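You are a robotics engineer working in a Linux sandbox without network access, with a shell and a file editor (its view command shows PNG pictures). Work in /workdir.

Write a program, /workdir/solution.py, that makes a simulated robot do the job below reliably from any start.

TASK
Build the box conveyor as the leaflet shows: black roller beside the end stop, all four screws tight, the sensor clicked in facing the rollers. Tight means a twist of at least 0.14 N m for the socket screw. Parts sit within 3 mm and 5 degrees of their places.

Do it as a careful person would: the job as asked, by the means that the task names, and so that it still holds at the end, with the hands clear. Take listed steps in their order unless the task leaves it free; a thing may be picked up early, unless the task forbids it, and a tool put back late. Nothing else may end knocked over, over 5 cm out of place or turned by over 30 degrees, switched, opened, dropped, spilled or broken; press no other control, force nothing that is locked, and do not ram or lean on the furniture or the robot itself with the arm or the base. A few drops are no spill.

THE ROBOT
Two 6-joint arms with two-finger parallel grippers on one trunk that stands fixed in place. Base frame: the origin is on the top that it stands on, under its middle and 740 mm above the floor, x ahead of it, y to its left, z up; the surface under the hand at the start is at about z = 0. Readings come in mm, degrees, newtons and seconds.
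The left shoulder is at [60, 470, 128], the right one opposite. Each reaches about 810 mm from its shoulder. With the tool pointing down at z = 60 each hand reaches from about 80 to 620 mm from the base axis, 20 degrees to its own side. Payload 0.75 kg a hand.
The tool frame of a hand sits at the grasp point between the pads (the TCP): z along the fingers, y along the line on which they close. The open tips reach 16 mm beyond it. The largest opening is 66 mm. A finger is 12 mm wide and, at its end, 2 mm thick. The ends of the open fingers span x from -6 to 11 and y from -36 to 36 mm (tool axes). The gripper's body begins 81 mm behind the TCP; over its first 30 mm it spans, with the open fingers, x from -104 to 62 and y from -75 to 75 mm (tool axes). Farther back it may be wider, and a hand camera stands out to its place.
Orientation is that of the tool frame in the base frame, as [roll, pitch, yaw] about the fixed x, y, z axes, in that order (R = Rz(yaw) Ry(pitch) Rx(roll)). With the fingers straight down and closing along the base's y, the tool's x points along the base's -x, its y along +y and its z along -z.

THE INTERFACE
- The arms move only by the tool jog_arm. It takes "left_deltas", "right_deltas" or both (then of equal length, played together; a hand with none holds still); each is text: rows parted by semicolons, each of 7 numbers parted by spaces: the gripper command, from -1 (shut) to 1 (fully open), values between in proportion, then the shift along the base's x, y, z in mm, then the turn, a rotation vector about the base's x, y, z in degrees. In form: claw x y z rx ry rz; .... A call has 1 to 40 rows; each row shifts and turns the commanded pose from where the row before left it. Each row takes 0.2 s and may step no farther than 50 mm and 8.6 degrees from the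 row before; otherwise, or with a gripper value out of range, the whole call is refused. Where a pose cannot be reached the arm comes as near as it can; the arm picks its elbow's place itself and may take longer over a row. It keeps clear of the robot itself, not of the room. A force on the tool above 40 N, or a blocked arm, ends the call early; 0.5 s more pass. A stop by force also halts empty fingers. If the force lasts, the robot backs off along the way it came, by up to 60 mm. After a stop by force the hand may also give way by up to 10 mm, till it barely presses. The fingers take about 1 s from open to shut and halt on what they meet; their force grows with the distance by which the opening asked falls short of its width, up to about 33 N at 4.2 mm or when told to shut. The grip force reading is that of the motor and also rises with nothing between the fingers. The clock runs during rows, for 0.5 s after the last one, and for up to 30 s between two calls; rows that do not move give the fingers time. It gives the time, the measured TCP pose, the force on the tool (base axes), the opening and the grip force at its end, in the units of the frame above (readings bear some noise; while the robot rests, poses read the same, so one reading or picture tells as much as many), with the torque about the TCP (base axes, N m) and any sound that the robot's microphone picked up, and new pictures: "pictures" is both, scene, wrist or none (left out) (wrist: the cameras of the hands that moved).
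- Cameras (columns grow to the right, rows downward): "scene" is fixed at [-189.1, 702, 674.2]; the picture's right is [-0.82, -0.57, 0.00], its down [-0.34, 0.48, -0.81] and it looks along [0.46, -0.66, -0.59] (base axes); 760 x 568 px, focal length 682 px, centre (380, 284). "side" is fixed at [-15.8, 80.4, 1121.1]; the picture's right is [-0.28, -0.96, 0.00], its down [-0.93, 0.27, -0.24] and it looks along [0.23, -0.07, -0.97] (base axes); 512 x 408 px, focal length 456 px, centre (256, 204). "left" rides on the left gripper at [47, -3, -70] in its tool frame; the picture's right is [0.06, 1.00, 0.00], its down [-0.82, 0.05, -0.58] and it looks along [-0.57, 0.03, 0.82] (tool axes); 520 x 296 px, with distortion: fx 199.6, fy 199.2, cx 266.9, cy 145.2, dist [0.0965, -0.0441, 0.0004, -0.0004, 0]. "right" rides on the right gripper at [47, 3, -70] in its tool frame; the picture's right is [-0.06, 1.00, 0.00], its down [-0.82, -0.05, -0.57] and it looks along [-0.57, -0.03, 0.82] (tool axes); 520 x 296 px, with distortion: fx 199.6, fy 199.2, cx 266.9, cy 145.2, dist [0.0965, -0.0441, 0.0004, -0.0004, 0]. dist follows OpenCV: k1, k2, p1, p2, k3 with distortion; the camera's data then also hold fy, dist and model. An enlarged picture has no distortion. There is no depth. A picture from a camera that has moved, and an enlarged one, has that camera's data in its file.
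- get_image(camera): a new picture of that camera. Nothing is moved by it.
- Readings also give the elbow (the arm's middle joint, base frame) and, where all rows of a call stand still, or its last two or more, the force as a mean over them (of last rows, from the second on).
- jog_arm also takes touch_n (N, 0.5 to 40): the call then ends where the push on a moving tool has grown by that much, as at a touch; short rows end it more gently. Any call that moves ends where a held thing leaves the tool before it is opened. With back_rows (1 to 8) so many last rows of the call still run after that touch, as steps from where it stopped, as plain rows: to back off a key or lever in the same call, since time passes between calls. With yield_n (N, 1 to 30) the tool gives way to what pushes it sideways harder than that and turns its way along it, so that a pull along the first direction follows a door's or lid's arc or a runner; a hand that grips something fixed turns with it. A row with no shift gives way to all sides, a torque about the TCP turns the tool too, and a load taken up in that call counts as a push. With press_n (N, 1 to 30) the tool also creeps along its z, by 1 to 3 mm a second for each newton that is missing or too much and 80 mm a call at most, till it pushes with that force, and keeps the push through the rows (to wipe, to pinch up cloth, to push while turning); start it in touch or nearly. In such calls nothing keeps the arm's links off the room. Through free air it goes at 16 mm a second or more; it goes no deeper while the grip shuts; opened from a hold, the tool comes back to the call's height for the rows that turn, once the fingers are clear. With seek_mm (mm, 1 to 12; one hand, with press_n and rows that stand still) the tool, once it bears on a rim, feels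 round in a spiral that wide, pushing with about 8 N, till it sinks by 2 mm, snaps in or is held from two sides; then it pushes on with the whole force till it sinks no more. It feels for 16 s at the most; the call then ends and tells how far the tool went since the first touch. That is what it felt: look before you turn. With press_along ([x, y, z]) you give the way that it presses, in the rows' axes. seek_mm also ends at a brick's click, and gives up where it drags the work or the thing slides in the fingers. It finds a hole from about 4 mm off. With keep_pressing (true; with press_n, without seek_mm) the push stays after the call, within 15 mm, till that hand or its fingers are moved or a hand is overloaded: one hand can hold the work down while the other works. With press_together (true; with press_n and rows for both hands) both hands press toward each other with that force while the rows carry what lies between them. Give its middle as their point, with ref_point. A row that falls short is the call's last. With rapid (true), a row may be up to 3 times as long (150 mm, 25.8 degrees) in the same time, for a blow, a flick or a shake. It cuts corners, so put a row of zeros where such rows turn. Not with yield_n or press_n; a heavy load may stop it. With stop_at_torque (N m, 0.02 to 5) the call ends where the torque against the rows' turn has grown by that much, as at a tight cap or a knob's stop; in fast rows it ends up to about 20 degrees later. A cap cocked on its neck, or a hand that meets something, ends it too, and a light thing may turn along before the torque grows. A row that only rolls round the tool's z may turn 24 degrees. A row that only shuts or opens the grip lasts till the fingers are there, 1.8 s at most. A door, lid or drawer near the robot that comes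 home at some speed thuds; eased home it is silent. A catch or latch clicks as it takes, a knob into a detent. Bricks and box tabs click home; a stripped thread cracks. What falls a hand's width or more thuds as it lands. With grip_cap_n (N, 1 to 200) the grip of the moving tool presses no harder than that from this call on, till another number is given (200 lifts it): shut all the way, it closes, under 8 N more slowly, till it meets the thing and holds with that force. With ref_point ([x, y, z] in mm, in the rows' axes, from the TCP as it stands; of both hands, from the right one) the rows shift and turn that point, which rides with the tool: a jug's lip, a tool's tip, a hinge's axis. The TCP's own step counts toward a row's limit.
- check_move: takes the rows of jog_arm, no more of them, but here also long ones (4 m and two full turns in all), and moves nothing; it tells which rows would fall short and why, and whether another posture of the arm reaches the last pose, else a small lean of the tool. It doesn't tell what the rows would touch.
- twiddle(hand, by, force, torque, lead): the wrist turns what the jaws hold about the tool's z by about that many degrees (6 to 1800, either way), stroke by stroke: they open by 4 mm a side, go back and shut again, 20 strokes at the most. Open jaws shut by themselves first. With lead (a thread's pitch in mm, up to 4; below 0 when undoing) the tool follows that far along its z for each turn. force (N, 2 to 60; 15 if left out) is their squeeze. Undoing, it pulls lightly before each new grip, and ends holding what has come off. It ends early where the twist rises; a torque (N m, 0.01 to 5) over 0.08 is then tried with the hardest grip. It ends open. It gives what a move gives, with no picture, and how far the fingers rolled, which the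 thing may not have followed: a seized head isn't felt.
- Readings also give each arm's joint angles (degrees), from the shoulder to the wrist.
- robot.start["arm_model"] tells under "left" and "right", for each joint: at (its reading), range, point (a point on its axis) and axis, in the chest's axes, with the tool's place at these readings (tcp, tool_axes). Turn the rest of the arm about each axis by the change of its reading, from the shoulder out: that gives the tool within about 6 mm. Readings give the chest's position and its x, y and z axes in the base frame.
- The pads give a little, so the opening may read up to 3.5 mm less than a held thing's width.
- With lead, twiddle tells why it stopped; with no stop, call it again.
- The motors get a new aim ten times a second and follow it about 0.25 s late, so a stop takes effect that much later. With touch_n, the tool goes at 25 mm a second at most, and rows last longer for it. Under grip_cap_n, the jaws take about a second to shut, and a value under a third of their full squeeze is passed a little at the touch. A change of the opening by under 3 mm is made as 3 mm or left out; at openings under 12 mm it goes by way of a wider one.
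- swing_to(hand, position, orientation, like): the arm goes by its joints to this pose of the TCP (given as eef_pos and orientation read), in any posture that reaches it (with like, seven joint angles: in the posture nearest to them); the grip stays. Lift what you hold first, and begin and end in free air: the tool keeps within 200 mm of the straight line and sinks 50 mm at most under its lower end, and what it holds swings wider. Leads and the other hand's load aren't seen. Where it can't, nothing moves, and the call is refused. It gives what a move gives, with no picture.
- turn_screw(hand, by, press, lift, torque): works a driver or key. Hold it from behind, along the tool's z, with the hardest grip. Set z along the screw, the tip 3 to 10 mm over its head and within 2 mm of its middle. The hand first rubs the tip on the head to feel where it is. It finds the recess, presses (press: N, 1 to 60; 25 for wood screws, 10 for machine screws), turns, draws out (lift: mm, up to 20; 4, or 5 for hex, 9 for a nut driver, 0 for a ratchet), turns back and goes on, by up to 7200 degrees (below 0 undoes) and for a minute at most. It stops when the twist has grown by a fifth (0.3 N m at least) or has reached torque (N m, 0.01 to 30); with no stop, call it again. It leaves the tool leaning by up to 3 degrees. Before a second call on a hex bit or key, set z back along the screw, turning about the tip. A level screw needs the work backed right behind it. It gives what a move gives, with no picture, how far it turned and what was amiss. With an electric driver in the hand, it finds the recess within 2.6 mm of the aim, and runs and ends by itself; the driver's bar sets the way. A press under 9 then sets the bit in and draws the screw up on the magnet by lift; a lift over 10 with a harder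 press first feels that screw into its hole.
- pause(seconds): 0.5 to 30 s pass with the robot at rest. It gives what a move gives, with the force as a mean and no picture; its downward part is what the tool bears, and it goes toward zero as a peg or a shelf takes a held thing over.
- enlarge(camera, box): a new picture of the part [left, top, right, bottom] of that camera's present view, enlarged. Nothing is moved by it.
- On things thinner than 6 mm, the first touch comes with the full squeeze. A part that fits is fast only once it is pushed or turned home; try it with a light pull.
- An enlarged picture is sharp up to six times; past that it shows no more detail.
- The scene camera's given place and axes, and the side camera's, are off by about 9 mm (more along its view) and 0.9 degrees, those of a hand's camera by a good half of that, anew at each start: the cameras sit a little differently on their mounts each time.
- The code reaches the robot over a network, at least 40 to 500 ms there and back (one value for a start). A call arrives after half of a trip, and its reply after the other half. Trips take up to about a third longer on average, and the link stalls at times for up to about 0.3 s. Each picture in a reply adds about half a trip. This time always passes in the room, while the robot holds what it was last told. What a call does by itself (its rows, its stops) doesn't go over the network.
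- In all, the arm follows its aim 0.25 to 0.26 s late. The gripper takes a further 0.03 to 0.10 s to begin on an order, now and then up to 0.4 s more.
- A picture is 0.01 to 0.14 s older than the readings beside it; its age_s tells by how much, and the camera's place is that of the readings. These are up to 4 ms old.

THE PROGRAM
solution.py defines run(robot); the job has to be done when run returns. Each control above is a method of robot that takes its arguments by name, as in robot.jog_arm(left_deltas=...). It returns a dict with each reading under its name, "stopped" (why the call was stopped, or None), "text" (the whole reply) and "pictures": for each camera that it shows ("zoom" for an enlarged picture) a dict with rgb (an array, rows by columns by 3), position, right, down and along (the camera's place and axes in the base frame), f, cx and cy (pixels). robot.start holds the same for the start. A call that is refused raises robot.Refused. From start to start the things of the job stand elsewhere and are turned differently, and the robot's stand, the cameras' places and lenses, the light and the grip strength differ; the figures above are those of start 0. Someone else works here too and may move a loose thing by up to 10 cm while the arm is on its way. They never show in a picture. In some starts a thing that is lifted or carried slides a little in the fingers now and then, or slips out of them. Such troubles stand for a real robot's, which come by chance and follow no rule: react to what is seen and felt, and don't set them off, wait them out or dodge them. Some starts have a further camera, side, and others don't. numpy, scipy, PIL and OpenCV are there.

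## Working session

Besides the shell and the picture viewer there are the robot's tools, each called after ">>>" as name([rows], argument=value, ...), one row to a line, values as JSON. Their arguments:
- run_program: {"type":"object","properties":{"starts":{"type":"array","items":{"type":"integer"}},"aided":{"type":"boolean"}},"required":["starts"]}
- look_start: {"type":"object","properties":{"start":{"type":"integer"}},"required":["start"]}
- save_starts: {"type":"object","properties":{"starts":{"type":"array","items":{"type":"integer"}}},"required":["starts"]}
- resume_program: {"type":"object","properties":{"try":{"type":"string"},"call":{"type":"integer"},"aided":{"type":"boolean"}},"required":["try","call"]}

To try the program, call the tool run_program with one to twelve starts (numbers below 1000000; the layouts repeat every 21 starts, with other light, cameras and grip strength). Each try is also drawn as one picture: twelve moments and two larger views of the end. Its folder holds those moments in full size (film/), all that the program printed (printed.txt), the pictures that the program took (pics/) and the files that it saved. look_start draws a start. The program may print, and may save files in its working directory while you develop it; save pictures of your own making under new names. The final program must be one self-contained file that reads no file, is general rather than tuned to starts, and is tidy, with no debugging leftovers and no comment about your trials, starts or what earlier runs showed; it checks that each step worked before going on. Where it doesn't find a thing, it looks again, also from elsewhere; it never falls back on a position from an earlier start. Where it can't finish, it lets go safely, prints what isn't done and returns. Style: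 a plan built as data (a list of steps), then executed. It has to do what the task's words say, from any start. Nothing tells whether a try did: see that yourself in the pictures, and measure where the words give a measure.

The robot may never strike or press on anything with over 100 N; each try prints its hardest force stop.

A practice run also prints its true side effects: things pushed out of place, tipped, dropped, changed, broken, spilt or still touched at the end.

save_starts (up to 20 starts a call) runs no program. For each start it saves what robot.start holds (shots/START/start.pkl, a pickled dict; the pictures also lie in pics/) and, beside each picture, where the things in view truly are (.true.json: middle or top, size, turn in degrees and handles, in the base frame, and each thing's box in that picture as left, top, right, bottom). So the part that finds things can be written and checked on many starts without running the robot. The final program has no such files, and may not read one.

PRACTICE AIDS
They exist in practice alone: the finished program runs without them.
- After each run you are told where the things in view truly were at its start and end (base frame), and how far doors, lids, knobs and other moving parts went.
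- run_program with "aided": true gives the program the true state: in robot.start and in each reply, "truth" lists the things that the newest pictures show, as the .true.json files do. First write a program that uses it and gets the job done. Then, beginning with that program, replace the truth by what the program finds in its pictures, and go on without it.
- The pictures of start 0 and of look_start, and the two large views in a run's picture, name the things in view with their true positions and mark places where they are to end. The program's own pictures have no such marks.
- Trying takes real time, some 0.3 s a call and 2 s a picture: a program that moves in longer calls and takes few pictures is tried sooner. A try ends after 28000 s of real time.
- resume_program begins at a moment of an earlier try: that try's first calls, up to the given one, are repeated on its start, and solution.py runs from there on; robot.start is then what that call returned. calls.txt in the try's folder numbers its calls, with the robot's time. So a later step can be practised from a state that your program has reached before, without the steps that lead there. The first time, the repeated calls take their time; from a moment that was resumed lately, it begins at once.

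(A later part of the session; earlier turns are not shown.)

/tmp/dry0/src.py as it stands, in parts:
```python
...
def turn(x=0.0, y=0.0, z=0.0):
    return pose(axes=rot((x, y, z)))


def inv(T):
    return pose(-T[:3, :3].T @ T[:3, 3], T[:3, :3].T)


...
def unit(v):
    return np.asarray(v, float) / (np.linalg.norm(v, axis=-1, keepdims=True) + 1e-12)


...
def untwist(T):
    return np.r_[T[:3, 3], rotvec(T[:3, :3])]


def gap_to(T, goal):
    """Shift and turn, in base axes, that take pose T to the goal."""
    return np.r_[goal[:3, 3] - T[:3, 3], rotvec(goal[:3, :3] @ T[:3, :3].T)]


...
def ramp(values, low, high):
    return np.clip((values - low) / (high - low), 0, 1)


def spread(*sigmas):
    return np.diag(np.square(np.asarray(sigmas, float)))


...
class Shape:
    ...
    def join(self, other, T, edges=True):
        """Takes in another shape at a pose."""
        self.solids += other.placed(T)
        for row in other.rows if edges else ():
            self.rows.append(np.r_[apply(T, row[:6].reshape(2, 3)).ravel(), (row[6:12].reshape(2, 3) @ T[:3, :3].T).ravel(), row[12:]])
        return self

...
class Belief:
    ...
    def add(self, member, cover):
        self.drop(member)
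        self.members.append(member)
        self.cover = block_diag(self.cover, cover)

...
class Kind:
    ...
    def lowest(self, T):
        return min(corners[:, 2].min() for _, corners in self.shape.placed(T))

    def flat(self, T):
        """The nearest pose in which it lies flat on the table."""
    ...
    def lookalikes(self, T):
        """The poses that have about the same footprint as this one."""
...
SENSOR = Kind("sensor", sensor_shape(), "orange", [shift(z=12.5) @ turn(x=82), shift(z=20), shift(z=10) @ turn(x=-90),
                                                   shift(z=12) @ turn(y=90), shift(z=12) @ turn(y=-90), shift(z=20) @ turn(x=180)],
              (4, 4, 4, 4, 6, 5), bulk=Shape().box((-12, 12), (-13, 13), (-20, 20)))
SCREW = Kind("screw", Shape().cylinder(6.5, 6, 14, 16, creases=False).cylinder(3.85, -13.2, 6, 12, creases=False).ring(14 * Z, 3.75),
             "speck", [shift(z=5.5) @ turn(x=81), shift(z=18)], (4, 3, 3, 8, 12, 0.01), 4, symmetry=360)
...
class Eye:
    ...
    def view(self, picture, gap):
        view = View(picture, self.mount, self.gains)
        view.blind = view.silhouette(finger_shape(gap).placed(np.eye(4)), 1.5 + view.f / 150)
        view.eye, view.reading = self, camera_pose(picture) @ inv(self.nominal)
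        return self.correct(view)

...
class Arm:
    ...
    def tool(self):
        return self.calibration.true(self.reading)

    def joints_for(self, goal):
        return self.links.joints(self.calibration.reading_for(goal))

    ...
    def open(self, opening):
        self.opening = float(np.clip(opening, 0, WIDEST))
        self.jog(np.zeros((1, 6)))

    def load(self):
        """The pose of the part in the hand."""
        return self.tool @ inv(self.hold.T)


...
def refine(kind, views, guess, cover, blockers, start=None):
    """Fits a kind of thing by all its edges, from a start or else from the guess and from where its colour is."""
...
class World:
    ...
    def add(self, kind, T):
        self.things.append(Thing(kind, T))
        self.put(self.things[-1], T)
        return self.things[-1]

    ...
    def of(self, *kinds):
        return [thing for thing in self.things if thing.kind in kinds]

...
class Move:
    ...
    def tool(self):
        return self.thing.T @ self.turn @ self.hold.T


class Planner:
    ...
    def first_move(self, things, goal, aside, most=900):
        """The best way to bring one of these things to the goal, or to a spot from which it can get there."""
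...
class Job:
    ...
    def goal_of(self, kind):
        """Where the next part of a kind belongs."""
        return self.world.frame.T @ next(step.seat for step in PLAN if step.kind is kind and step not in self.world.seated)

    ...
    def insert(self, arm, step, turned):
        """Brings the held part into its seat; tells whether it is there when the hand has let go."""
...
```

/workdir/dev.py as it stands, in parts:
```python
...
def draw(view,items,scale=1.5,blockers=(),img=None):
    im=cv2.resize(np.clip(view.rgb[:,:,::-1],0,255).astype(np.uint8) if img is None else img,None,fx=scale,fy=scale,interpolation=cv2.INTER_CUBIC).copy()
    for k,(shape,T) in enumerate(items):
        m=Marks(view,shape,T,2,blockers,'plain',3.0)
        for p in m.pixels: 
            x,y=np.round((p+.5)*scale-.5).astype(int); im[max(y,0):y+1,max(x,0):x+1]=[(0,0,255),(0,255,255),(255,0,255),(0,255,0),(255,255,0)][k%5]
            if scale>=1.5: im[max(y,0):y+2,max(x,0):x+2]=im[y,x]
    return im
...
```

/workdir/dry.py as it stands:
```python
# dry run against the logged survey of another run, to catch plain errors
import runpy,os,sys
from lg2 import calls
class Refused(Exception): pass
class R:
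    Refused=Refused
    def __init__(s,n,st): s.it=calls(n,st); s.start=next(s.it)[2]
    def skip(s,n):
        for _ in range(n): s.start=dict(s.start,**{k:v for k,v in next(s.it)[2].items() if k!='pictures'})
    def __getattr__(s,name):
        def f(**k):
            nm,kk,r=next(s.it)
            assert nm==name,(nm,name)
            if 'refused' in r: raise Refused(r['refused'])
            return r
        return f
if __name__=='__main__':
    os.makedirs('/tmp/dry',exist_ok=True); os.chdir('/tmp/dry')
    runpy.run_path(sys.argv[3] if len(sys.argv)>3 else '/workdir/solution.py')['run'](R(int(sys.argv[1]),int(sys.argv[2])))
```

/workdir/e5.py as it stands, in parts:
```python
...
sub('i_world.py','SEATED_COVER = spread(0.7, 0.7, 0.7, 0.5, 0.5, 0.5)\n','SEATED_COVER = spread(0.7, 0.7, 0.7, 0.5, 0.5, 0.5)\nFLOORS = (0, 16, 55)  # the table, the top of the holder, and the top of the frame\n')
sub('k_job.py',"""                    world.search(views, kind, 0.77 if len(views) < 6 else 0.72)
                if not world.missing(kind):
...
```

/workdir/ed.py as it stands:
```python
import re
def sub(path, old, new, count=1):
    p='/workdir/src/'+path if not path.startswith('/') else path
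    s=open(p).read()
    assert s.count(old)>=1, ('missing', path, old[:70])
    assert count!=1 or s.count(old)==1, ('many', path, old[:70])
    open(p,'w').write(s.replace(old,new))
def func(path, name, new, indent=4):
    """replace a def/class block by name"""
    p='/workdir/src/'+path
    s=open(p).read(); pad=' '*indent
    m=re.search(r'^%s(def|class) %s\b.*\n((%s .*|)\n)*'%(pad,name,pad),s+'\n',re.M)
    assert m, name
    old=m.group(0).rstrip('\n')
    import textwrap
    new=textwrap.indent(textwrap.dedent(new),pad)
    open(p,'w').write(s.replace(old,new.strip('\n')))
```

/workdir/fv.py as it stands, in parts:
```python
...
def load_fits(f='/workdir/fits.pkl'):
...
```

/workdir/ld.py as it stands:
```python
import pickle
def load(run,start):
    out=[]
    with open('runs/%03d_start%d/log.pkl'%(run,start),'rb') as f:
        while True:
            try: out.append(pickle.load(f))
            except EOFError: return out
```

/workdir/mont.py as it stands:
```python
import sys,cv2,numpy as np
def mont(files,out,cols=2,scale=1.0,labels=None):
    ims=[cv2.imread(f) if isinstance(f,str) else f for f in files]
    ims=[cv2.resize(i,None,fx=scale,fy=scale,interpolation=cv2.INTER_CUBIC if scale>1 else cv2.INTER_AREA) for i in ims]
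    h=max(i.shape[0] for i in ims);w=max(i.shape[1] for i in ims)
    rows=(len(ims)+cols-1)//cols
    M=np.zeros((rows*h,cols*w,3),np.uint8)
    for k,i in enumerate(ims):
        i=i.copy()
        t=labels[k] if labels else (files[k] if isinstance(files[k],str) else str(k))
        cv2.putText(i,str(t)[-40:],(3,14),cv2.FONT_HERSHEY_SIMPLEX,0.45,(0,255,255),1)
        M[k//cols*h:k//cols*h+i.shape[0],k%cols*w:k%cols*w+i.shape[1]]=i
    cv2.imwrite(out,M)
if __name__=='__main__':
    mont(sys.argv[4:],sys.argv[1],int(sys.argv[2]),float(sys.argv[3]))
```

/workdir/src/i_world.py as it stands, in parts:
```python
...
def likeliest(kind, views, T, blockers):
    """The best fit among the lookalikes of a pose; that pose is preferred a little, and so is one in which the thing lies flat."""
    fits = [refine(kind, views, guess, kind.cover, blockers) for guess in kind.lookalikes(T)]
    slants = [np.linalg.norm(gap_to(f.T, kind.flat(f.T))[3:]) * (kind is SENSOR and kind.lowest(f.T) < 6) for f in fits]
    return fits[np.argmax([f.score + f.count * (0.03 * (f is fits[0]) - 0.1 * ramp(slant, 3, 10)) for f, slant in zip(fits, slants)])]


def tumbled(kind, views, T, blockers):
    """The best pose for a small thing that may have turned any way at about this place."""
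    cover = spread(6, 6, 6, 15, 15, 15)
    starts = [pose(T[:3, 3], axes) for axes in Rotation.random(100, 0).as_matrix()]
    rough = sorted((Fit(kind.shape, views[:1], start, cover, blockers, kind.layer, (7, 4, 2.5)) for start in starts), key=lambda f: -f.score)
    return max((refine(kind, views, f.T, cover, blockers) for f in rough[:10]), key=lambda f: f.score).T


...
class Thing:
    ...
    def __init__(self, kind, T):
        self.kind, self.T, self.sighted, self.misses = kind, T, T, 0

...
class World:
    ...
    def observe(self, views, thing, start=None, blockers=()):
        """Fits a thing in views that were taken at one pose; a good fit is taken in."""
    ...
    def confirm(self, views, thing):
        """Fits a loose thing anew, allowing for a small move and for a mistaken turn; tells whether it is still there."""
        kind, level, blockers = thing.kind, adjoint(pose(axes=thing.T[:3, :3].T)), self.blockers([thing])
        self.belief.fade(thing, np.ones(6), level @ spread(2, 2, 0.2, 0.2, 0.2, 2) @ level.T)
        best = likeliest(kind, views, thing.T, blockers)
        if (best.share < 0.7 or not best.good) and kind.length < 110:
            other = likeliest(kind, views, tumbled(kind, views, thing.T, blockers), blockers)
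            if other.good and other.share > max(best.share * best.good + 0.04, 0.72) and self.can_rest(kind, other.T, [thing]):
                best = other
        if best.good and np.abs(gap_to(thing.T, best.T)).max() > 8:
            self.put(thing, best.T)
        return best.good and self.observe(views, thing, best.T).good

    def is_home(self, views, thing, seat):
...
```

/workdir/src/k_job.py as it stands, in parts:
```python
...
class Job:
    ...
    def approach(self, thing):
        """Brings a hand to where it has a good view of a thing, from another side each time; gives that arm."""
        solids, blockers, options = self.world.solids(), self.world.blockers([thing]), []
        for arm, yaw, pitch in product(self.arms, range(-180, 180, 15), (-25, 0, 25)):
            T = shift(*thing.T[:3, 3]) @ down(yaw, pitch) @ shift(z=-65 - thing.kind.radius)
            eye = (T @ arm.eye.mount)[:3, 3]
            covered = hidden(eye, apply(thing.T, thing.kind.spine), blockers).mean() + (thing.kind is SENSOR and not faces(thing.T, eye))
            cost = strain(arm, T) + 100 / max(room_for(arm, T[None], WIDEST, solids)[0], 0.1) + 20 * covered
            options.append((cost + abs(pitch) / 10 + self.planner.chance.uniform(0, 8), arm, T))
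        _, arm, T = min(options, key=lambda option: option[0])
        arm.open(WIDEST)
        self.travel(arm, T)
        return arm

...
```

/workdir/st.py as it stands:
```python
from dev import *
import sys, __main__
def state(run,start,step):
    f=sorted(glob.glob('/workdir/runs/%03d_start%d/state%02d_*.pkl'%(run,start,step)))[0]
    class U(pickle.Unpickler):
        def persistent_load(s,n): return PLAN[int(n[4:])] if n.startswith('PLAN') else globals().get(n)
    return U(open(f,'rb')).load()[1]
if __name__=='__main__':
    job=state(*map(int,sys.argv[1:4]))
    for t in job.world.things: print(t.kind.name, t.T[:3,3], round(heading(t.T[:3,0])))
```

```bash
cd /workdir && (KIND=screw ZOOM=1 OUT=/workdir/f3.pkl timeout 500 python3 rp.py 27 3 1262-1305 | cut -c1-300) & 
cd /workdir; cat > t9.py <<'E'
from fv import *
import sys
def run(f,kind,only=None):
    F=load_fits(f); seen=set(); ims=[];lab=[]
    for o in F:
        if o['call'] in seen or (only and o['call'] not in only): continue
        seen.add(o['call']); t=time.time()
        best=likeliest(kind,o['views'],o['guess'],o['blockers']); s=''
        if best.share<0.7 or not best.good:
            other=likeliest(kind,o['views'],tumbled(kind,o['views'],o['guess'],o['blockers']),o['blockers']); s='tumbled %.2f'%other.share
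            if other.good and other.share>max(best.share*best.good+.04,.72): best=other
        tr=[x for x in o['truth'] if kind.name in x['name'] and 'centre' in x]; tr=min(tr,key=lambda x:np.linalg.norm(x['centre']-best.T[:3,3])) if tr else {}
        print(o['call'],'%.2f'%best.share,best.good,best.T[:3,3],'z',best.T[:3,2],'y',best.T[:3,1],s,'true',tr.get('centre'),tr.get('tilt'),'%.1fs'%(time.time()-t))
        v=o['views'][-1]; im=draw(v,[(kind.shape,best.T)],1,o['blockers']); k=300/max(im.shape[:2]); ims.append(cv2.resize(im,None,fx=k,fy=k)); lab.append(str(o['call']))
    return ims,lab
if __name__=='__main__':
    a,b=run('f0.pkl',SENSOR); c,d=run('f16.pkl',SENSOR,(1184,1188,1192)); mont(a+c,'v/a.png',5,1,b+d)
E
python3 t9.py; wait
```

```text
983 0.81 True [ 396.47 -461.77   15.1 ] z [-0.95 -0.28  0.16] y [0.16 0.03 0.99]  true [395.0, -466.0, 11.0] 82 2.0s
987 0.81 True [ 397.13 -461.25   13.44] z [-0.95 -0.28  0.15] y [0.14 0.02 0.99]  true [395.0, -466.0, 11.0] 82 2.0s
990 0.85 True [ 396.66 -461.49   13.92] z [-0.94 -0.29  0.16] y [0.16 0.03 0.99]  true [395.0, -466.0, 11.0] 82 2.1s
1131 0.80 True [ 454.49 -149.29   13.07] z [0.46 0.88 0.09] y [-0.04 -0.08  1.  ]  true [455.0, -153.0, 11.0] 82 2.1s
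1135 0.87 True [ 454.25 -148.18   12.93] z [0.46 0.88 0.15] y [-0.06 -0.14  0.99]  true [455.0, -153.0, 11.0] 82 1.9s
1138 0.84 True [ 454.19 -148.68   14.16] z [0.46 0.88 0.11] y [-0.05 -0.1   0.99]  true [455.0, -153.0, 11.0] 82 2.1s
1144 0.78 True [ 456.02 -146.09   62.72] z [-0.46 -0.88 -0.14] y [-0.09 -0.11  0.99]  true [457.0, -151.0, 61.0] 81 1.8s
1147 0.83 True [ 394.15 -291.48   59.16] z [ 0.21 -0.97  0.16] y [-0.02  0.16  0.99]  true [393.0, -296.0, 57.0] 97 1.7s
1154 0.81 True [ 394.52 -292.56   11.95] z [ 0.19 -0.98  0.04] y [-0.03  0.03  1.  ]  true [393.0, -295.0, 11.0] 82 1.9s
1158 0.83 True [ 392.39 -289.75   13.06] z [-0.21  0.97  0.13] y [ 0.03 -0.13  0.99]  true [393.0, -295.0, 11.0] 82 1.9s
1162 0.83 True [ 392.76 -290.55   12.73] z [-0.22  0.97  0.13] y [ 0.03 -0.12  0.99]  true [393.0, -295.0, 11.0] 82 1.9s
1165 0.81 True [ 392.61 -290.31   13.37] z [-0.22  0.97  0.13] y [ 0.03 -0.13  0.99]  true [393.0, -295.0, 11.0] 82 2.1s
1171 0.81 True [ 390.84 -290.33   58.96] z [ 0.23 -0.96 -0.13] y [ 0.03 -0.13  0.99]  true [391.0, -295.0, 56.0] 82 2.1s
1175 0.76 True [  98.68 -125.27   59.95] z [ 0.97  0.2  -0.14] y [0.14 0.03 0.99]  true [98.0, -128.0, 58.0] 98 2.2s
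1182 0.81 True [  95.   -127.19   12.35] z [0.97 0.18 0.13] y [-0.13 -0.04  0.99]  true [94.0, -130.0, 11.0] 82 2.0s
1186 0.85 True [  93.97 -127.15   12.87] z [-0.98 -0.18 -0.12] y [-0.12 -0.02  0.99]  true [94.0, -130.0, 11.0] 82 2.0s
1189 0.74 True [  95.97 -126.84   12.76] z [0.97 0.19 0.15] y [-0.14 -0.03  0.99]  true [94.0, -130.0, 11.0] 82 2.2s
1195 0.70 True [  94.31 -127.89   59.1 ] z [-0.97 -0.18 -0.14] y [-0.14 -0.02  0.99]  true [93.0, -131.0, 56.0] 82 2.2s
1198 0.72 True [  98.78 -111.65   57.75] z [-0.93 -0.34  0.16] y [0.15 0.07 0.99]  true [97.0, -115.0, 55.0] 99 2.2s
1205 0.79 True [  95.64 -111.34   12.27] z [0.92 0.38 0.13] y [-0.12 -0.06  0.99]  true [95.0, -115.0, 11.0] 82 2.0s
1184 0.74 True [402.14 -36.51  59.32] z [-0.12 -0.24  0.96] y [-0.99  0.01 -0.13]  true [393.0, -40.0, 67.0] 34 1.9s
1192 0.75 True [387.53 -28.73  58.7 ] z [ 0.8  -0.03  0.6 ] y [-0.03 -1.   -0.02]  true [393.0, -40.0, 67.0] 34 1.9s
[(0, 1262, 'scr', 0.5), (1, 1262, 'scr', 0.49), (2, 1280, 'scr', 0.53), (3, 1280, 'scr', 0.53), (4, 1292, 'scr', 0.49), (5, 1292, 'scr', 0.5), (6, 1305, 'scr', 0.5), (7, 1305, 'scr', 0.48)]
```

View /workdir/v/a.png

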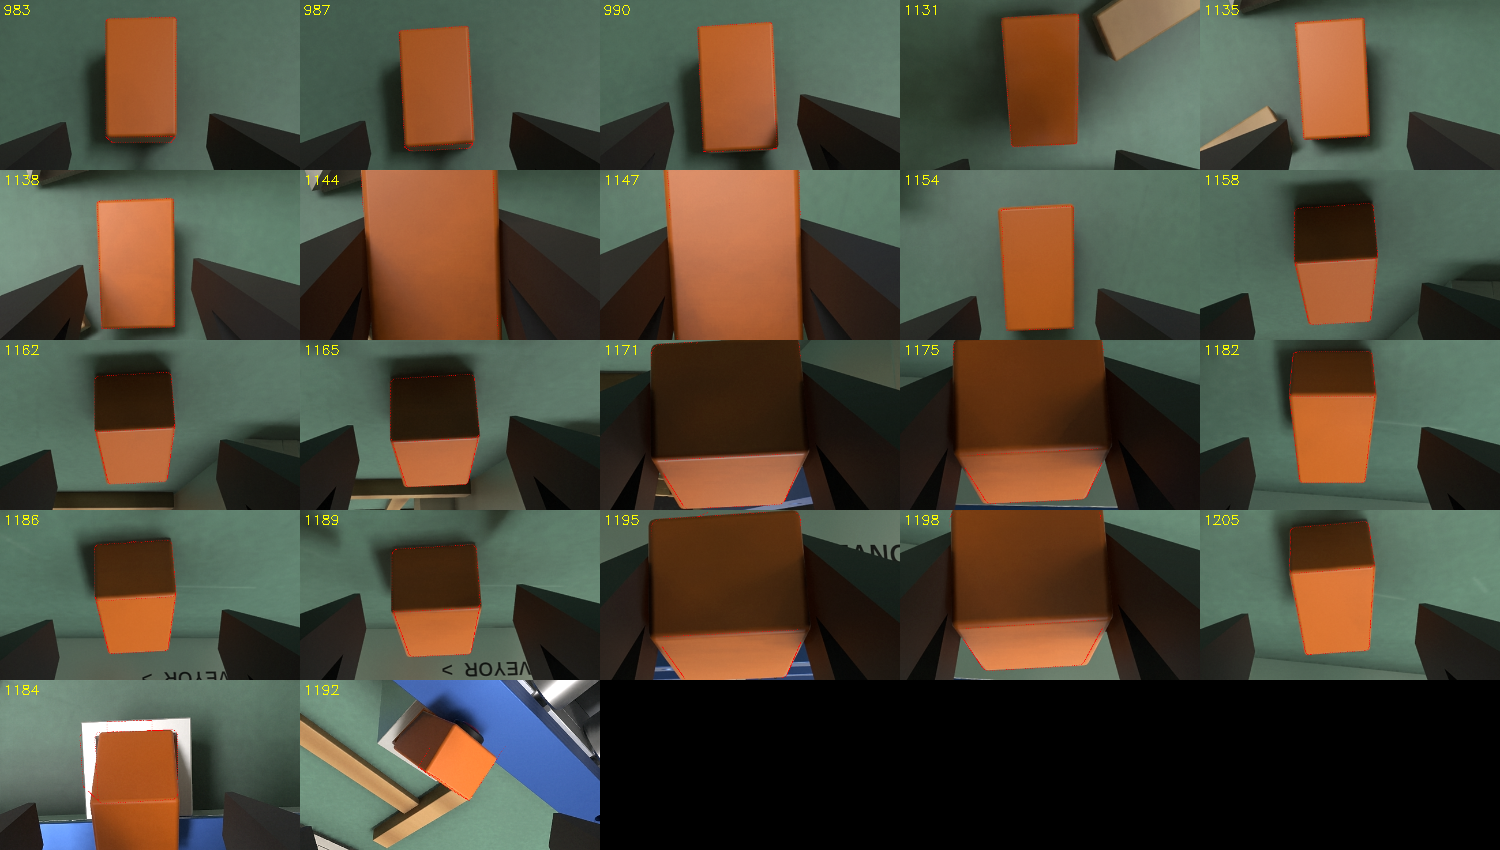

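```bash
cd /workdir && cat > t10.py <<'E'
from fv import *
F=load_fits('f0.pkl')
for c in (1154,1186,1189,1131):
    o=[o for o in F if o['call']==c][0]; print(c,o['guess'][:3,3],o['guess'][:3,2])
    for g in SENSOR.lookalikes(o['guess']):
        f=refine(SENSOR,o['views'],g,SENSOR.cover,o['blockers'])
        print('  g',g[:3,2],g[:3,1],'f',f.T[:3,3],f.T[:3,2],'%.2f %d %.0f slant %.0f low %.1f'%(f.share,f.count,f.score,np.linalg.norm(gap_to(f.T,SENSOR.flat(f.T))[3:]),SENSOR.lowest(f.T)))
E
python3 t10.py; python3 - <<'E'
import sys; sys.path.insert(0,'/workdir')
import os; os.chdir('/workdir')
from t9 import *
a,b=run('f3.pkl',SCREW); mont(a,'v/a.png',5,1,b)
E
```

```text
1154 [ 392.92 -289.55   12.69] [ 0.2  -0.97  0.14]
  g [ 0.2  -0.97  0.14] [-0.03  0.14  0.99] f [ 394.52 -292.56   11.95] [ 0.19 -0.98  0.04] 0.81 211 55 slant 6 low -0.7
  g [ 0.21 -0.98  0.  ] [-0.98 -0.21 -0.  ] f [ 393.09 -291.36   14.25] [ 0.21 -0.96 -0.17] 0.75 244 48 slant 22 low -3.1
  g [ 0.21 -0.98  0.  ] [ 0. -0. -1.] f [ 394.35 -292.76   14.21] [ 0.2  -0.97  0.15] 0.43 422 -49 slant 9 low 1.3
  g [ 0.21 -0.98  0.  ] [0.98 0.21 0.  ] f [ 394.62 -291.02   14.25] [ 0.21 -0.96 -0.17] 0.75 243 49 slant 22 low -3.2
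  g [-0.21  0.97  0.14] [ 0.03 -0.13  0.99] f [ 394.47 -292.45   11.57] [-0.19  0.98 -0.02] 0.81 207 53 slant 9 low -1.6
  g [-0.21  0.98 -0.  ] [0.98 0.21 0.  ] f [ 394.63 -291.07   13.99] [-0.2   0.97  0.17] 0.74 247 47 slant 22 low -3.3
  g [-0.21  0.98 -0.  ] [ 0. -0. -1.] f [ 394.5  -293.13   11.33] [-0.2   0.98 -0.09] 0.40 418 -61 slant 5 low -0.5
  g [-0.21  0.98 -0.  ] [-0.98 -0.21 -0.  ] f [ 393.1  -291.44   13.95] [-0.21  0.96  0.16] 0.74 244 46 slant 21 low -3.2
1186 [  94.61 -127.36   13.23] [-0.98 -0.18 -0.09]
  g [-0.98 -0.18 -0.09] [-0.08 -0.02  1.  ] f [  93.97 -127.15   12.87] [-0.98 -0.18 -0.12] 0.85 263 78 slant 15 low -1.7
  g [-0.98 -0.18 -0.  ] [-0.18  0.98  0.  ] f [  88.87 -126.49   15.47] [-0.98 -0.21  0.08] 0.52 289 -10 slant 5 low 1.9
  g [-0.98 -0.18 -0.  ] [ 0.  0. -1.] f [  95.6  -127.01   12.02] [-0.98 -0.17 -0.14] 0.46 408 -38 slant 8 low -0.6
  g [-0.98 -0.18 -0.  ] [ 0.18 -0.98 -0.  ] f [  89.48 -129.52   15.45] [-0.99 -0.14  0.08] 0.50 289 -16 slant 5 low 1.9
  g [0.97 0.18 0.14] [-0.14 -0.02  0.99] f [  95.92 -127.01   11.87] [0.98 0.17 0.14] 0.74 237 46 slant 0 low -0.8
  g [0.98 0.18 0.  ] [ 0.18 -0.98 -0.  ] f [ 109.19 -120.69    5.16] [0.97 0.16 0.2 ] 0.58 249 7 slant 12 low -10.6
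  g [0.98 0.18 0.  ] [ 0.  0. -1.] f [  95.01 -126.6    11.73] [0.98 0.19 0.09] 0.54 358 -4 slant 5 low 0.1
  g [0.98 0.18 0.  ] [-0.18  0.98  0.  ] f [ 110.68 -127.93    5.05] [0.96 0.19 0.21] 0.57 249 5 slant 12 low -10.8
1189 [  95.1  -127.07   12.99] [-0.98 -0.17 -0.11]
  g [-0.98 -0.17 -0.11] [-0.11 -0.02  0.99] f [  96.45 -127.38   12.69] [-0.98 -0.16 -0.15] 0.72 282 47 slant 16 low -2.4
  g [-0.98 -0.18 -0.  ] [-0.18  0.98  0.  ] f [ 101.42 -128.29    9.8 ] [-0.98 -0.08 -0.16] 0.48 307 -23 slant 9 low -5.4
  g [-0.98 -0.18 -0.  ] [ 0.  0. -1.] f [  95.91 -127.42   12.81] [-0.98 -0.16 -0.14] 0.46 434 -38 slant 8 low 0.2
  g [-0.98 -0.18 -0.  ] [ 0.18 -0.98 -0.  ] f [ 106.52 -122.7     8.37] [-0.95 -0.24 -0.19] 0.49 293 -19 slant 11 low -7.1
  g [0.97 0.17 0.14] [-0.14 -0.02  0.99] f [  95.97 -126.84   12.76] [0.97 0.19 0.15] 0.74 253 49 slant 0 low 0.1
  g [0.98 0.18 0.  ] [ 0.18 -0.98 -0.  ] f [ 109.35 -120.74    7.74] [0.97 0.16 0.2 ] 0.60 252 13 slant 11 low -7.9
  g [0.98 0.18 0.  ] [ 0.  0. -1.] f [  97.76 -127.71   11.44] [0.98 0.15 0.11] 0.53 370 -9 slant 6 low -0.5
  g [0.98 0.18 0.  ] [-0.18  0.98  0.  ] f [ 110.72 -128.55    7.75] [0.96 0.19 0.2 ] 0.61 248 14 slant 11 low -7.9
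1131 [ 455.82 -149.1    12.69] [0.45 0.88 0.14]
  g [0.45 0.88 0.14] [-0.06 -0.12  0.99] f [ 454.49 -149.29   13.07] [0.46 0.88 0.09] 0.80 203 52 slant 3 low 0.7
  g [0.46 0.89 0.  ] [ 0.89 -0.46 -0.  ] f [ 454.84 -150.15   14.46] [0.47 0.88 0.05] 0.75 240 48 slant 20 low -0.5
  g [0.46 0.89 0.  ] [ 0.  0. -1.] f [ 454.42 -149.48   13.65] [0.46 0.88 0.07] 0.48 406 -30 slant 4 low 2.3
  g [0.46 0.89 0.  ] [-0.89  0.46  0.  ] f [ 453.49 -149.46   14.75] [0.46 0.89 0.05] 0.75 241 48 slant 20 low -0.3
  g [-0.46 -0.88  0.14] [0.06 0.12 0.99] f [ 453.99 -150.3    16.15] [-0.46 -0.89 -0.03] 0.86 208 65 slant 10 low 2.9
  g [-0.46 -0.89 -0.  ] [-0.89  0.46  0.  ] f [ 453.7  -149.05   13.73] [-0.46 -0.88 -0.08] 0.74 241 46 slant 21 low -2.1
  g [-0.46 -0.89 -0.  ] [ 0.  0. -1.] f [ 454.42 -149.46   13.7 ] [-0.46 -0.88 -0.08] 0.46 427 -38 slant 4 low 2.3
  g [-0.46 -0.89 -0.  ] [ 0.89 -0.46 -0.  ] f [ 454.92 -150.     14.37] [-0.46 -0.89 -0.06] 0.73 244 43 slant 20 low -0.9
1262 0.77 True [ 225.69 -330.82   21.46] z [-0.38  0.89  0.24] y [-0.18  0.18 -0.97] tumbled 0.77 true [231.0, -328.0, 22.0] 77 4.1s
1280 0.77 True [ 223.87 -334.15   20.71] z [-0.37  0.9   0.23] y [ 0.48  0.4  -0.78] tumbled 0.77 true [231.0, -328.0, 22.0] 77 4.2s
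1292 0.79 True [ 222.62 -331.6    19.72] z [-0.4   0.89  0.21] y [-0.33 -0.36  0.87] tumbled 0.79 true [231.0, -328.0, 22.0] 77 4.3s
1305 0.79 True [ 222.62 -331.8    19.93] z [-0.4   0.89  0.21] y [-0.32 -0.35  0.88] tumbled 0.79 true [231.0, -328.0, 22.0] 77 4.2s
```

```bash
cd /workdir && cat > t10.py <<'E'
from fv import *
F=load_fits('f0.pkl'); seen=set()
for o in F:
    if o['call'] in seen or o['guess'][2,3]>20: continue
    seen.add(o['call']); row=[]
    for g in (SENSOR.flat(o['guess']), SENSOR.flat(o['guess']@turn(y=180))):
        f=refine(SENSOR,o['views'],g,SENSOR.cover,o['blockers'])
        row.append('%.0f/%d tilt %.0f sd %.1f'%(f.score,f.count,np.degrees(np.arcsin(f.T[2,2])),np.sqrt(np.linalg.inv(f.information+np.linalg.inv(SENSOR.cover))[3,3])))
    for g in (SENSOR.flat(o['guess']), SENSOR.flat(o['guess']@turn(y=180))):
        f=refine(SENSOR,o['views'],g,spread(4,4,4,.7,6,1),o['blockers'])
        row.append('%.0f'%(f.score))
    print(o['call'],o['guess'][:2,2],'view %.0f'%np.degrees(np.arccos(-unit(o['guess'][:3,3]-o['views'][0].T[:3,3])[2])),' | '.join(row))
E
python3 t10.py
```

```text
983 [0.93 0.34] view 24 60/236 tilt -9 sd 0.3 | 60/235 tilt 9 sd 0.3 | -5 | 61
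987 [0.96 0.29] view 23 59/229 tilt -8 sd 0.3 | 60/228 tilt 8 sd 0.3 | 29 | 60
990 [0.95 0.29] view 21 69/236 tilt -8 sd 0.4 | 70/234 tilt 9 sd 0.7 | -4 | 70
1131 [0.45 0.88] view 11 51/203 tilt 5 sd 1.1 | 65/208 tilt -2 sd 0.5 | 43 | 36
1135 [-0.47 -0.88] view 16 61/205 tilt -5 sd 0.4 | 63/201 tilt 9 sd 0.5 | 16 | 62
1138 [-0.44 -0.89] view 12 69/234 tilt -6 sd 0.8 | 68/233 tilt 6 sd 0.8 | 61 | 58
1154 [ 0.2  -0.97] view 5 63/214 tilt -0 sd 1.1 | 53/207 tilt -1 sd 1.0 | 56 | 50
1158 [ 0.19 -0.97] view 63 76/267 tilt -8 sd 0.1 | 70/251 tilt 8 sd 0.1 | -14 | 69
1162 [ 0.21 -0.97] view 67 72/260 tilt -7 sd 0.1 | 68/238 tilt 7 sd 0.1 | -1 | 68
1165 [ 0.21 -0.97] view 72 65/284 tilt -8 sd 0.1 | 68/256 tilt 8 sd 0.1 | -7 | 67
1182 [-0.97 -0.21] view 54 63/268 tilt -9 sd 0.1 | 69/270 tilt 8 sd 0.1 | -5 | 69
1186 [-0.98 -0.18] view 67 48/255 tilt -8 sd 0.1 | 46/237 tilt 8 sd 0.1 | -9 | 46
1189 [-0.98 -0.17] view 73 47/282 tilt -9 sd 0.1 | 49/253 tilt 8 sd 0.1 | -15 | 49
1205 [-0.92 -0.35] view 55 65/267 tilt -8 sd 0.1 | 64/265 tilt 8 sd 0.1 | -10 | 63
```

```bash
cd /workdir && python3 - <<'E'
from ed import *
func('i_world.py','likeliest','''
def likeliest(kind, views, T, blockers):
    """The best fit among the lookalikes of a pose; that pose is preferred a little. A sensor that lies on its lens
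    shows which end that is only by its slope, and only to a slanting view."""
    fits = [refine(kind, views, guess, kind.cover, blockers) for guess in kind.lookalikes(T)]
    telling = (kind is SENSOR) * ramp(np.linalg.norm(unit(T[:3, 3] - views[0].T[:3, 3])[:2]), 0.25, 0.4)
    slopes = [np.linalg.norm(gap_to(f.T, kind.flat(f.T))[3:]) * (kind.lowest(f.T) < 6) for f in fits]
    merits = [f.score + f.count * (0.07 * (f is fits[0]) - 0.3 * telling * ramp(slope, 4, 12)) for f, slope in zip(fits, slopes)]
    return fits[np.argmax(merits)]
''',0)
E
python3 t9.py | cut -c1-110 | awk '$7<30 || $6<30'
```

```text
983 0.81 True [ 396.47 -461.77   15.1 ] z [-0.95 -0.28  0.16] y [0.16 0.03 0.99]  true [395.0, -466.0, 11.0] 8
987 0.81 True [ 397.13 -461.25   13.44] z [-0.95 -0.28  0.15] y [0.14 0.02 0.99]  true [395.0, -466.0, 11.0] 8
990 0.85 True [ 396.66 -461.49   13.92] z [-0.94 -0.29  0.16] y [0.16 0.03 0.99]  true [395.0, -466.0, 11.0] 8
1131 0.80 True [ 454.49 -149.29   13.07] z [0.46 0.88 0.09] y [-0.04 -0.08  1.  ]  true [455.0, -153.0, 11.0] 
1135 0.87 True [ 454.25 -148.18   12.93] z [0.46 0.88 0.15] y [-0.06 -0.14  0.99]  true [455.0, -153.0, 11.0] 
1138 0.84 True [ 454.16 -148.72   14.23] z [-0.46 -0.88 -0.11] y [-0.05 -0.09  0.99]  true [455.0, -153.0, 11.
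1144 0.78 True [ 456.02 -146.09   62.72] z [-0.46 -0.88 -0.14] y [-0.09 -0.11  0.99]  true [457.0, -151.0, 61.
1147 0.83 True [ 394.15 -291.48   59.16] z [ 0.21 -0.97  0.16] y [-0.02  0.16  0.99]  true [393.0, -296.0, 57.
1154 0.81 True [ 394.52 -292.56   11.95] z [ 0.19 -0.98  0.04] y [-0.03  0.03  1.  ]  true [393.0, -295.0, 11.
1158 0.83 True [ 392.39 -289.75   13.06] z [-0.21  0.97  0.13] y [ 0.03 -0.13  0.99]  true [393.0, -295.0, 11.
1162 0.83 True [ 392.76 -290.55   12.73] z [-0.22  0.97  0.13] y [ 0.03 -0.12  0.99]  true [393.0, -295.0, 11.
1165 0.81 True [ 392.61 -290.31   13.37] z [-0.22  0.97  0.13] y [ 0.03 -0.13  0.99]  true [393.0, -295.0, 11.
1171 0.81 True [ 390.84 -290.33   58.96] z [ 0.23 -0.96 -0.13] y [ 0.03 -0.13  0.99]  true [391.0, -295.0, 56.
1175 0.71 True [  99.69 -125.74   59.62] z [-0.97 -0.18  0.14] y [0.14 0.03 0.99]  true [98.0, -128.0, 58.0] 9
1182 0.81 True [  95.   -127.19   12.35] z [0.97 0.18 0.13] y [-0.13 -0.04  0.99]  true [94.0, -130.0, 11.0] 8
1186 0.74 True [  95.92 -127.01   11.87] z [0.98 0.17 0.14] y [-0.14 -0.03  0.99]  true [94.0, -130.0, 11.0] 8
1189 0.74 True [  95.97 -126.84   12.76] z [0.97 0.19 0.15] y [-0.14 -0.03  0.99]  true [94.0, -130.0, 11.0] 8
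1195 0.70 True [  94.31 -127.89   59.1 ] z [-0.97 -0.18 -0.14] y [-0.14 -0.02  0.99]  true [93.0, -131.0, 56.0
1198 0.72 True [  98.78 -111.65   57.75] z [-0.93 -0.34  0.16] y [0.15 0.07 0.99]  true [97.0, -115.0, 55.0] 9
1205 0.79 True [  95.64 -111.34   12.27] z [0.92 0.38 0.13] y [-0.12 -0.06  0.99]  true [95.0, -115.0, 11.0] 8
```

```bash
cd /workdir && python3 - <<'E'
from ed import *
sub('k_job.py',"options.append((cost + abs(pitch) / 10 + self.planner.chance.uniform(0, 8), arm, T))","options.append((cost + abs(pitch - 25 * (thing.kind is SENSOR)) / 8 + self.planner.chance.uniform(0, 8), arm, T))")
sub('i_world.py',"self.kind, self.T, self.sighted, self.misses = kind, T, T, 0","self.kind, self.T, self.sighted, self.misses, self.confirmed = kind, T, T, 0, False")
sub('i_world.py',"        return best.good and self.observe(views, thing, best.T).good\n","        thing.confirmed = best.good and self.observe(views, thing, best.T).good\n        return thing.confirmed\n")
E
cat q14.py; python3 q14.py | cut -c1-220; for s in 13 11; do grep '!!' runs/027_start$s/notes.txt | cut -d' ' -f4- | uniq -c; ls runs/027_start$s | tr '\n' ' '; done
```

```text
import json,glob,numpy as np
for s in sorted(int(d.split('/')[1]) for d in glob.glob('shots/*')):
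    T={}
    for f in glob.glob('shots/%d/**/*.true.json'%s,recursive=True):
        d=json.load(open(f)); d=d if isinstance(d,list) else d.get('things',d)
        for t in d:
            c=t.get('centre') or t.get('top')
            if c: T[(t['name'],tuple(c))]=t
    sc=[(k[1],t.get('tilt'),t.get('yaw')) for k,t in T.items() if 'socket screw' in k[0]]
    h=[(k[1],t.get('yaw')) for k,t in T.items() if 'holder' in k[0] or 'block' in k[0]]
    fr=[(k[1][:2],t.get('yaw')) for k,t in T.items() if 'frame' in k[0]]
    print(s,'fr',fr,'hold',h,'scr',[(tuple(map(int,c)),t,y) for c,t,y in sc if t and t>10], len(sc))
print({k[0] for k in T})
0 fr [] hold [] scr [((107, -245, 5), 81, -143.0), ((242, -274, 5), 81, -145.0)] 4
1 fr [] hold [] scr [((258, -409, 5), 81, -92.0)] 4
2 fr [] hold [] scr [((199, -409, 5), 81, 126.0), ((213, -556, 5), 80, 161.0)] 4
3 fr [] hold [] scr [((425, -259, 5), 81, 20.0), ((368, -248, 5), 81, 12.0)] 4
4 fr [] hold [] scr [((303, -247, 5), 80, 133.0), ((365, -303, 10), 108, -52.0)] 4
5 fr [] hold [] scr [((282, -408, 5), 81, 151.0), ((276, -505, 5), 80, 2.0)] 4
6 fr [] hold [] scr [((244, -301, 5), 81, -121.0), ((235, -338, 10), 107, 76.0)] 4
7 fr [] hold [] scr [((323, -483, 5), 81, 60.0)] 4
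8 fr [] hold [] scr [((258, -458, 5), 81, 140.0)] 4
9 fr [] hold [] scr [((151, -152, 5), 81, -94.0), ((214, -376, 5), 80, 52.0)] 4
10 fr [] hold [] scr [((284, -177, 5), 81, -141.0)] 4
11 fr [] hold [] scr [((89, -318, 5), 81, 150.0), ((197, -560, 5), 81, -88.0)] 3
12 fr [] hold [] scr [((346, -348, 5), 81, -102.0)] 4
13 fr [] hold [] scr [((304, -136, 11), 81, 34.0), ((186, -126, 5), 81, 119.0)] 4
14 fr [] hold [] scr [((330, -265, 11), 112, -31.0), ((177, -399, 5), 81, -170.0), ((215, -505, 5), 81, -175.0)] 4
15 fr [] hold [] scr [] 3
16 fr [] hold [] scr [((276, -249, 5), 81, -171.0)] 4
17 fr [] hold [] scr [((197, -510, 5), 81, 103.0)] 4
18 fr [] hold [] scr [((211, -313, 5), 81, -40.0), ((212, -531, 5), 80, 61.0)] 4
19 fr [] hold [] scr [((264, -181, 5), 81, -172.0)] 4
{'steel roller', 'brake roller', 'end stop', 'guide rail', 'box sensor', 'socket screw', 'rail rest'}
      1 clear the frame: no hand can get hold of the screw
      1 clear the frame: the fingers missed the screw
     18 clear the frame: no hand can get hold of the screw
calls.txt film film.png log.pkl notes.txt pics printed.txt solution.py src.py state01_155_end.pkl state01_46.pkl       3 set screw 2: the screw is not where it was
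      6 set screw 3: the screw is not where it was
     20 set screw 4: no hand can get hold of the screw
calls.txt film film.png log.pkl notes.txt pics printed.txt solution.py src.py state01_46.pkl state02_46.pkl state03_89.pkl state04_122.pkl state05_154.pkl state06_186.pkl state07_216.pkl state08_249.pkl state09_305.pkl state10_358.pkl state11_389.pkl state12_419.pkl state13_549.pkl state14_665.pkl state15_780.pkl state16_984.pkl state17_1109.pkl state17_1208_end.pkl 
```

```bash
cd /workdir && ls shots/10 shots/10/pics; ls runs | grep -E 'start(10|19|13|11|15|17)$' | tr '\n' ' '; python3 - <<'E'
import json,glob,cv2,numpy as np
from mont import mont
ims=[];lab=[]
for s,P in ((10,(284,-177,5)),(13,(304,-136,11)),(13,(186,-126,5)),(19,(264,-181,5)),(11,(89,-318,5)),(9,(151,-152,5))):
    for cam in ('right','side','scene'):
        f=glob.glob('shots/%d/pics/*_%s.png'%(s,cam))
        if not f: continue
        j=json.load(open(f[0][:-4]+'.json')); j=j.get('camera',j) if isinstance(j.get('camera'),dict) else j
        im=cv2.imread(f[0]); d=np.array(P)-j['position']; p=np.array([d@j['right'],d@j['down']])/(d@j['along'])*j['f']+(j['cx'],j['cy'])
        if cam=='right' and 0<p[0]<520 and 0<p[1]<296:
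            c=cv2.getRectSubPix(im,(160,120),tuple(map(float,p))); ims.append(cv2.resize(c,None,fx=3,fy=3,interpolation=cv2.INTER_CUBIC)); lab.append('%d %s'%(s,cam))
mont(ims,'v/a.png',3,1,lab)
E
```

```text
shots/10:
pics
start.pkl

shots/10/pics:
000_left.json
000_left.png
000_left.true.json
000_right.json
000_right.png
000_right.true.json
000_scene.json
000_scene.png
000_scene.true.json
000_side.json
000_side.png
000_side.true.json
008_start11 008_start15 008_start17 008_start19 009_start10 011_start10 011_start13 016_start10 017_start10 018_start10 019_start10 020_start10 021_start10 022_start10 023_start10 024_start10 025_start10 027_start11 027_start13 028_start11 029_start11 
```

View /workdir/v/a.png

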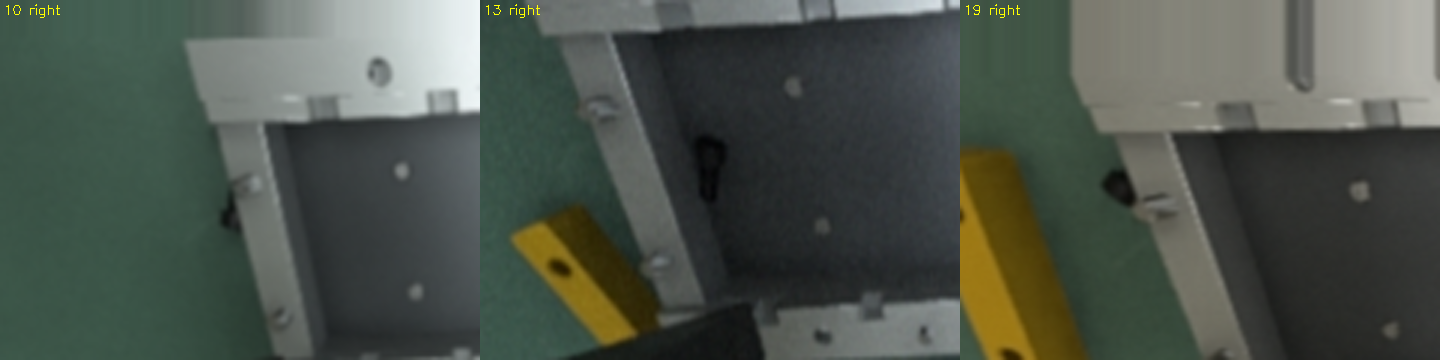

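```bash
cd /workdir && cat x22.py; head -c 1500 runs/029_start11/printed.txt; echo; head -c 1200 runs/029_start11/notes.txt; python3 - <<'E'
from ld import *
L=load(29,11)
seen=set()
for n,k,r in L:
    if n=='check_move':
        t=r.get('text',str(r)); key=t[:25]
        if key not in seen: seen.add(key); print({a:b for a,b in r.items() if a!='text'},t[:500]); print()
E
```

```text
import pickle
def run(robot):
    b = Belief(); arm = Arm(robot, 'right', b, [])
    q0 = np.array([-20, 5, 120, 0, 55, 60.]); arm.follow([q0])
    for P, room, T in pickle.load(open('/workdir/cand.pkl', 'rb'))[::2]:
        q = arm.links.joints(T); poses = list(arm.links.tools(np.linspace(arm.q, q, 6))); poses[0] = arm.reading
        t = robot.check_move(right_deltas=';'.join(' '.join('%.3f' % v for v in (-0.36, *gap_to(a, b))) for a, b in zip(poses, poses[1:])))['text']
        print(*map(int, P), '|', room, '|', *q.astype(int), 'ok' if 'short' not in t else re.findall('short by [0-9.]+', t)[-1])
-178 -2 22 | 5.3 | -61 -2 142 20 53 -50 ok
-163 -17 25 | 6.5 | -72 -1 144 29 54 -79 short by 10.0
-163 -7 13 | 6.4 | -54 -9 145 15 47 -54 short by 7.0
-162 -5 21 | 7.4 | -58 -1 141 18 53 -61 short by 5.0
-159 -11 19 | 8.2 | -62 -4 143 21 51 -69 short by 10.0
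-157 -9 18 | 8.5 | -58 -4 142 18 51 -66 short by 9.0
-154 -16 22 | 6.7 | -67 -1 143 25 54 -81 short by 12.0
-154 -9 21 | 7.1 | -59 -1 140 19 54 -70 short by 8.0
-153 -2 19 | 3.4 | -52 0 139 13 54 -61 short by 5.0
-145 -18 20 | 3.2 | -66 -1 142 24 54 -88 short by 14.0
-142 -7 21 | 2.6 | -54 1 138 14 56 -74 short by 8.0
-102 -34 -7 | 2.7 | -78 0 145 32 56 -155 short by 14.0
-88 -25 -9 | 2.0 | -68 -3 144 26 53 -154 short by 21.0
9 -3 -19 | 4.7 | -54 -1 139 13 54 133 ok
14 9 -25 | 4.1 | -67 -1 142 23 54 111 short by 5.0
19 4 -15 | 7.1 | -55 -6 143 14 50 123 short by 26.0
20 11 -21 | 7.8 | -65 -3 144 22 52 107 short by 7.0
22 0 -15 | 7.5 | -50 -3 141 10 52 126 short by 19.0
23 -4 -22 | 3.4 | -51 3 136 9 58 124 ok
25 9 -13 | 8.6 | -57 -9 145 16 48 113 short by 7.0
28 0 -16 | 7.5 | -50 -2 139 9 53 122 short by 19.0
28 15 -20 | 8.9 | -67 -3 144 23 52 97 short by 8.0
29 3 -20 | 8.4 | -54 0 139 12 54 116 short by 19.0
34 16 -18 | 8.2 | -66 -3 144 22 52 93 short by 6.0
36 -4 -23 | 3.8 | -47 5 134 6 59 117 short by 3.0
37 15 -14 | 7.8 | -62 -5 144 20 50 94 short by 5.0
39 10 -19 | 7.0 | -58 0 140 15 54 100 short by 21.0
41 26 -17 | 2.4 | -74 0 144 28 54 74 short by 6.0
45 16 -12 | 4.9 | -61 -5 144 19 50 88 short by 25.0
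52 29 -12 | 3head: cannot open 'runs/029_start11/notes.txt' for reading: No such file or directory
Traceback (most recent call last):
  File "<stdin>", line 2, in <module>
  File "/workdir/ld.py", line 4, in load
    with open('runs/%03d_start%d/log.pkl'%(run,start),'rb') as f:
         ~~~~^^^^^^^^^^^^^^^^^^^^^^^^^^^^^^^^^^^^^^^^^^^^^^
FileNotFoundError: [Errno 2] No such file or directory: 'runs/029_start11/log.pkl'
```

```bash
cd /workdir && head -c 2500 runs/028_start11/printed.txt; echo; grep -l 'out of reach' runs/*/notes.txt | head; python3 - <<'E'
from st import *
job=state(27,11,17); w=job.world; s=w.of(SCREW)[0]; print(s.T[:3,3],s.T[:3,2],s.misses)
for k in range(4):
    t=time.time(); m=job.planner.first_move([s],job.goal_of(SCREW),False)
    print(m.cost,m.arm and (m.arm.side,m.arm.joints_for(m.tool()),untwist(inv(m.hold.T)),m.hold.opening,m.spot is not None),time.time()-t); s.misses+=1
E
```

```text
-45 0 0 139(199,-608,7):ok 143(187,-597,-5):NO 147(175,-585,-17):NO 151(162,-572,-28):NO 155(149,-559,-37):NO
-45 -10 0 139(187,-597,40):ok 143(177,-587,24):NO 147(167,-576,9):NO 151(155,-565,-3):NO 155(144,-553,-16):NO
-45 -10 15 139(150,-560,47):NO 143(140,-550,31):NO 147(130,-540,16):NO 151(119,-529,3):NO 155(107,-517,-9):NO
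-45 -10 -15 139(223,-633,47):ok 143(214,-623,31):ok 147(203,-613,16):NO 151(192,-602,3):NO 155(180,-590,-9):NO
-45 -20 0 139(171,-581,70):ok 143(163,-573,52):NO 147(155,-565,35):NO 151(146,-555,18):NO 155(135,-545,3):NO
0 0 0 139(256,-469,7):ok 143(240,-469,-5):NO 147(223,-469,-17):NO 151(205,-469,-28):NO 155(186,-469,-37):NO
0 -10 0 139(239,-469,40):ok 143(226,-469,24):NO 147(211,-469,9):NO 151(195,-469,-3):NO 155(178,-469,-16):NO
0 -10 15 139(188,-469,47):NO 143(174,-469,31):NO 147(159,-469,16):NO 151(143,-469,3):NO 155(127,-469,-9):NO
0 -10 -15 139(291,-469,47):ok 143(277,-469,31):ok 147(263,-469,16):ok 151(247,-469,3):NO 155(230,-469,-9):NO
0 -20 0 139(217,-469,70):ok 143(206,-469,52):NO 147(194,-469,35):NO 151(181,-469,18):NO 155(167,-469,3):NO
right hand would fall short: row 1 (row 1: the arm would meet the robot's body; short by 84.0 mm and 46.0 degrees; no clear posture reaches the last pose from here)
right hand would fall short: row 1 (row 1: the arm would meet the robot's body; short by 84.0 mm and 46.0 degrees; no clear posture reaches the last pose from here)

[ 187.19 -560.6     5.93] [-0.89  0.43  0.16] 0
inf None 1.1183249950408936
inf None 1.073169469833374
inf None 1.1053516864776611
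inf None 1.0803053379058838
```

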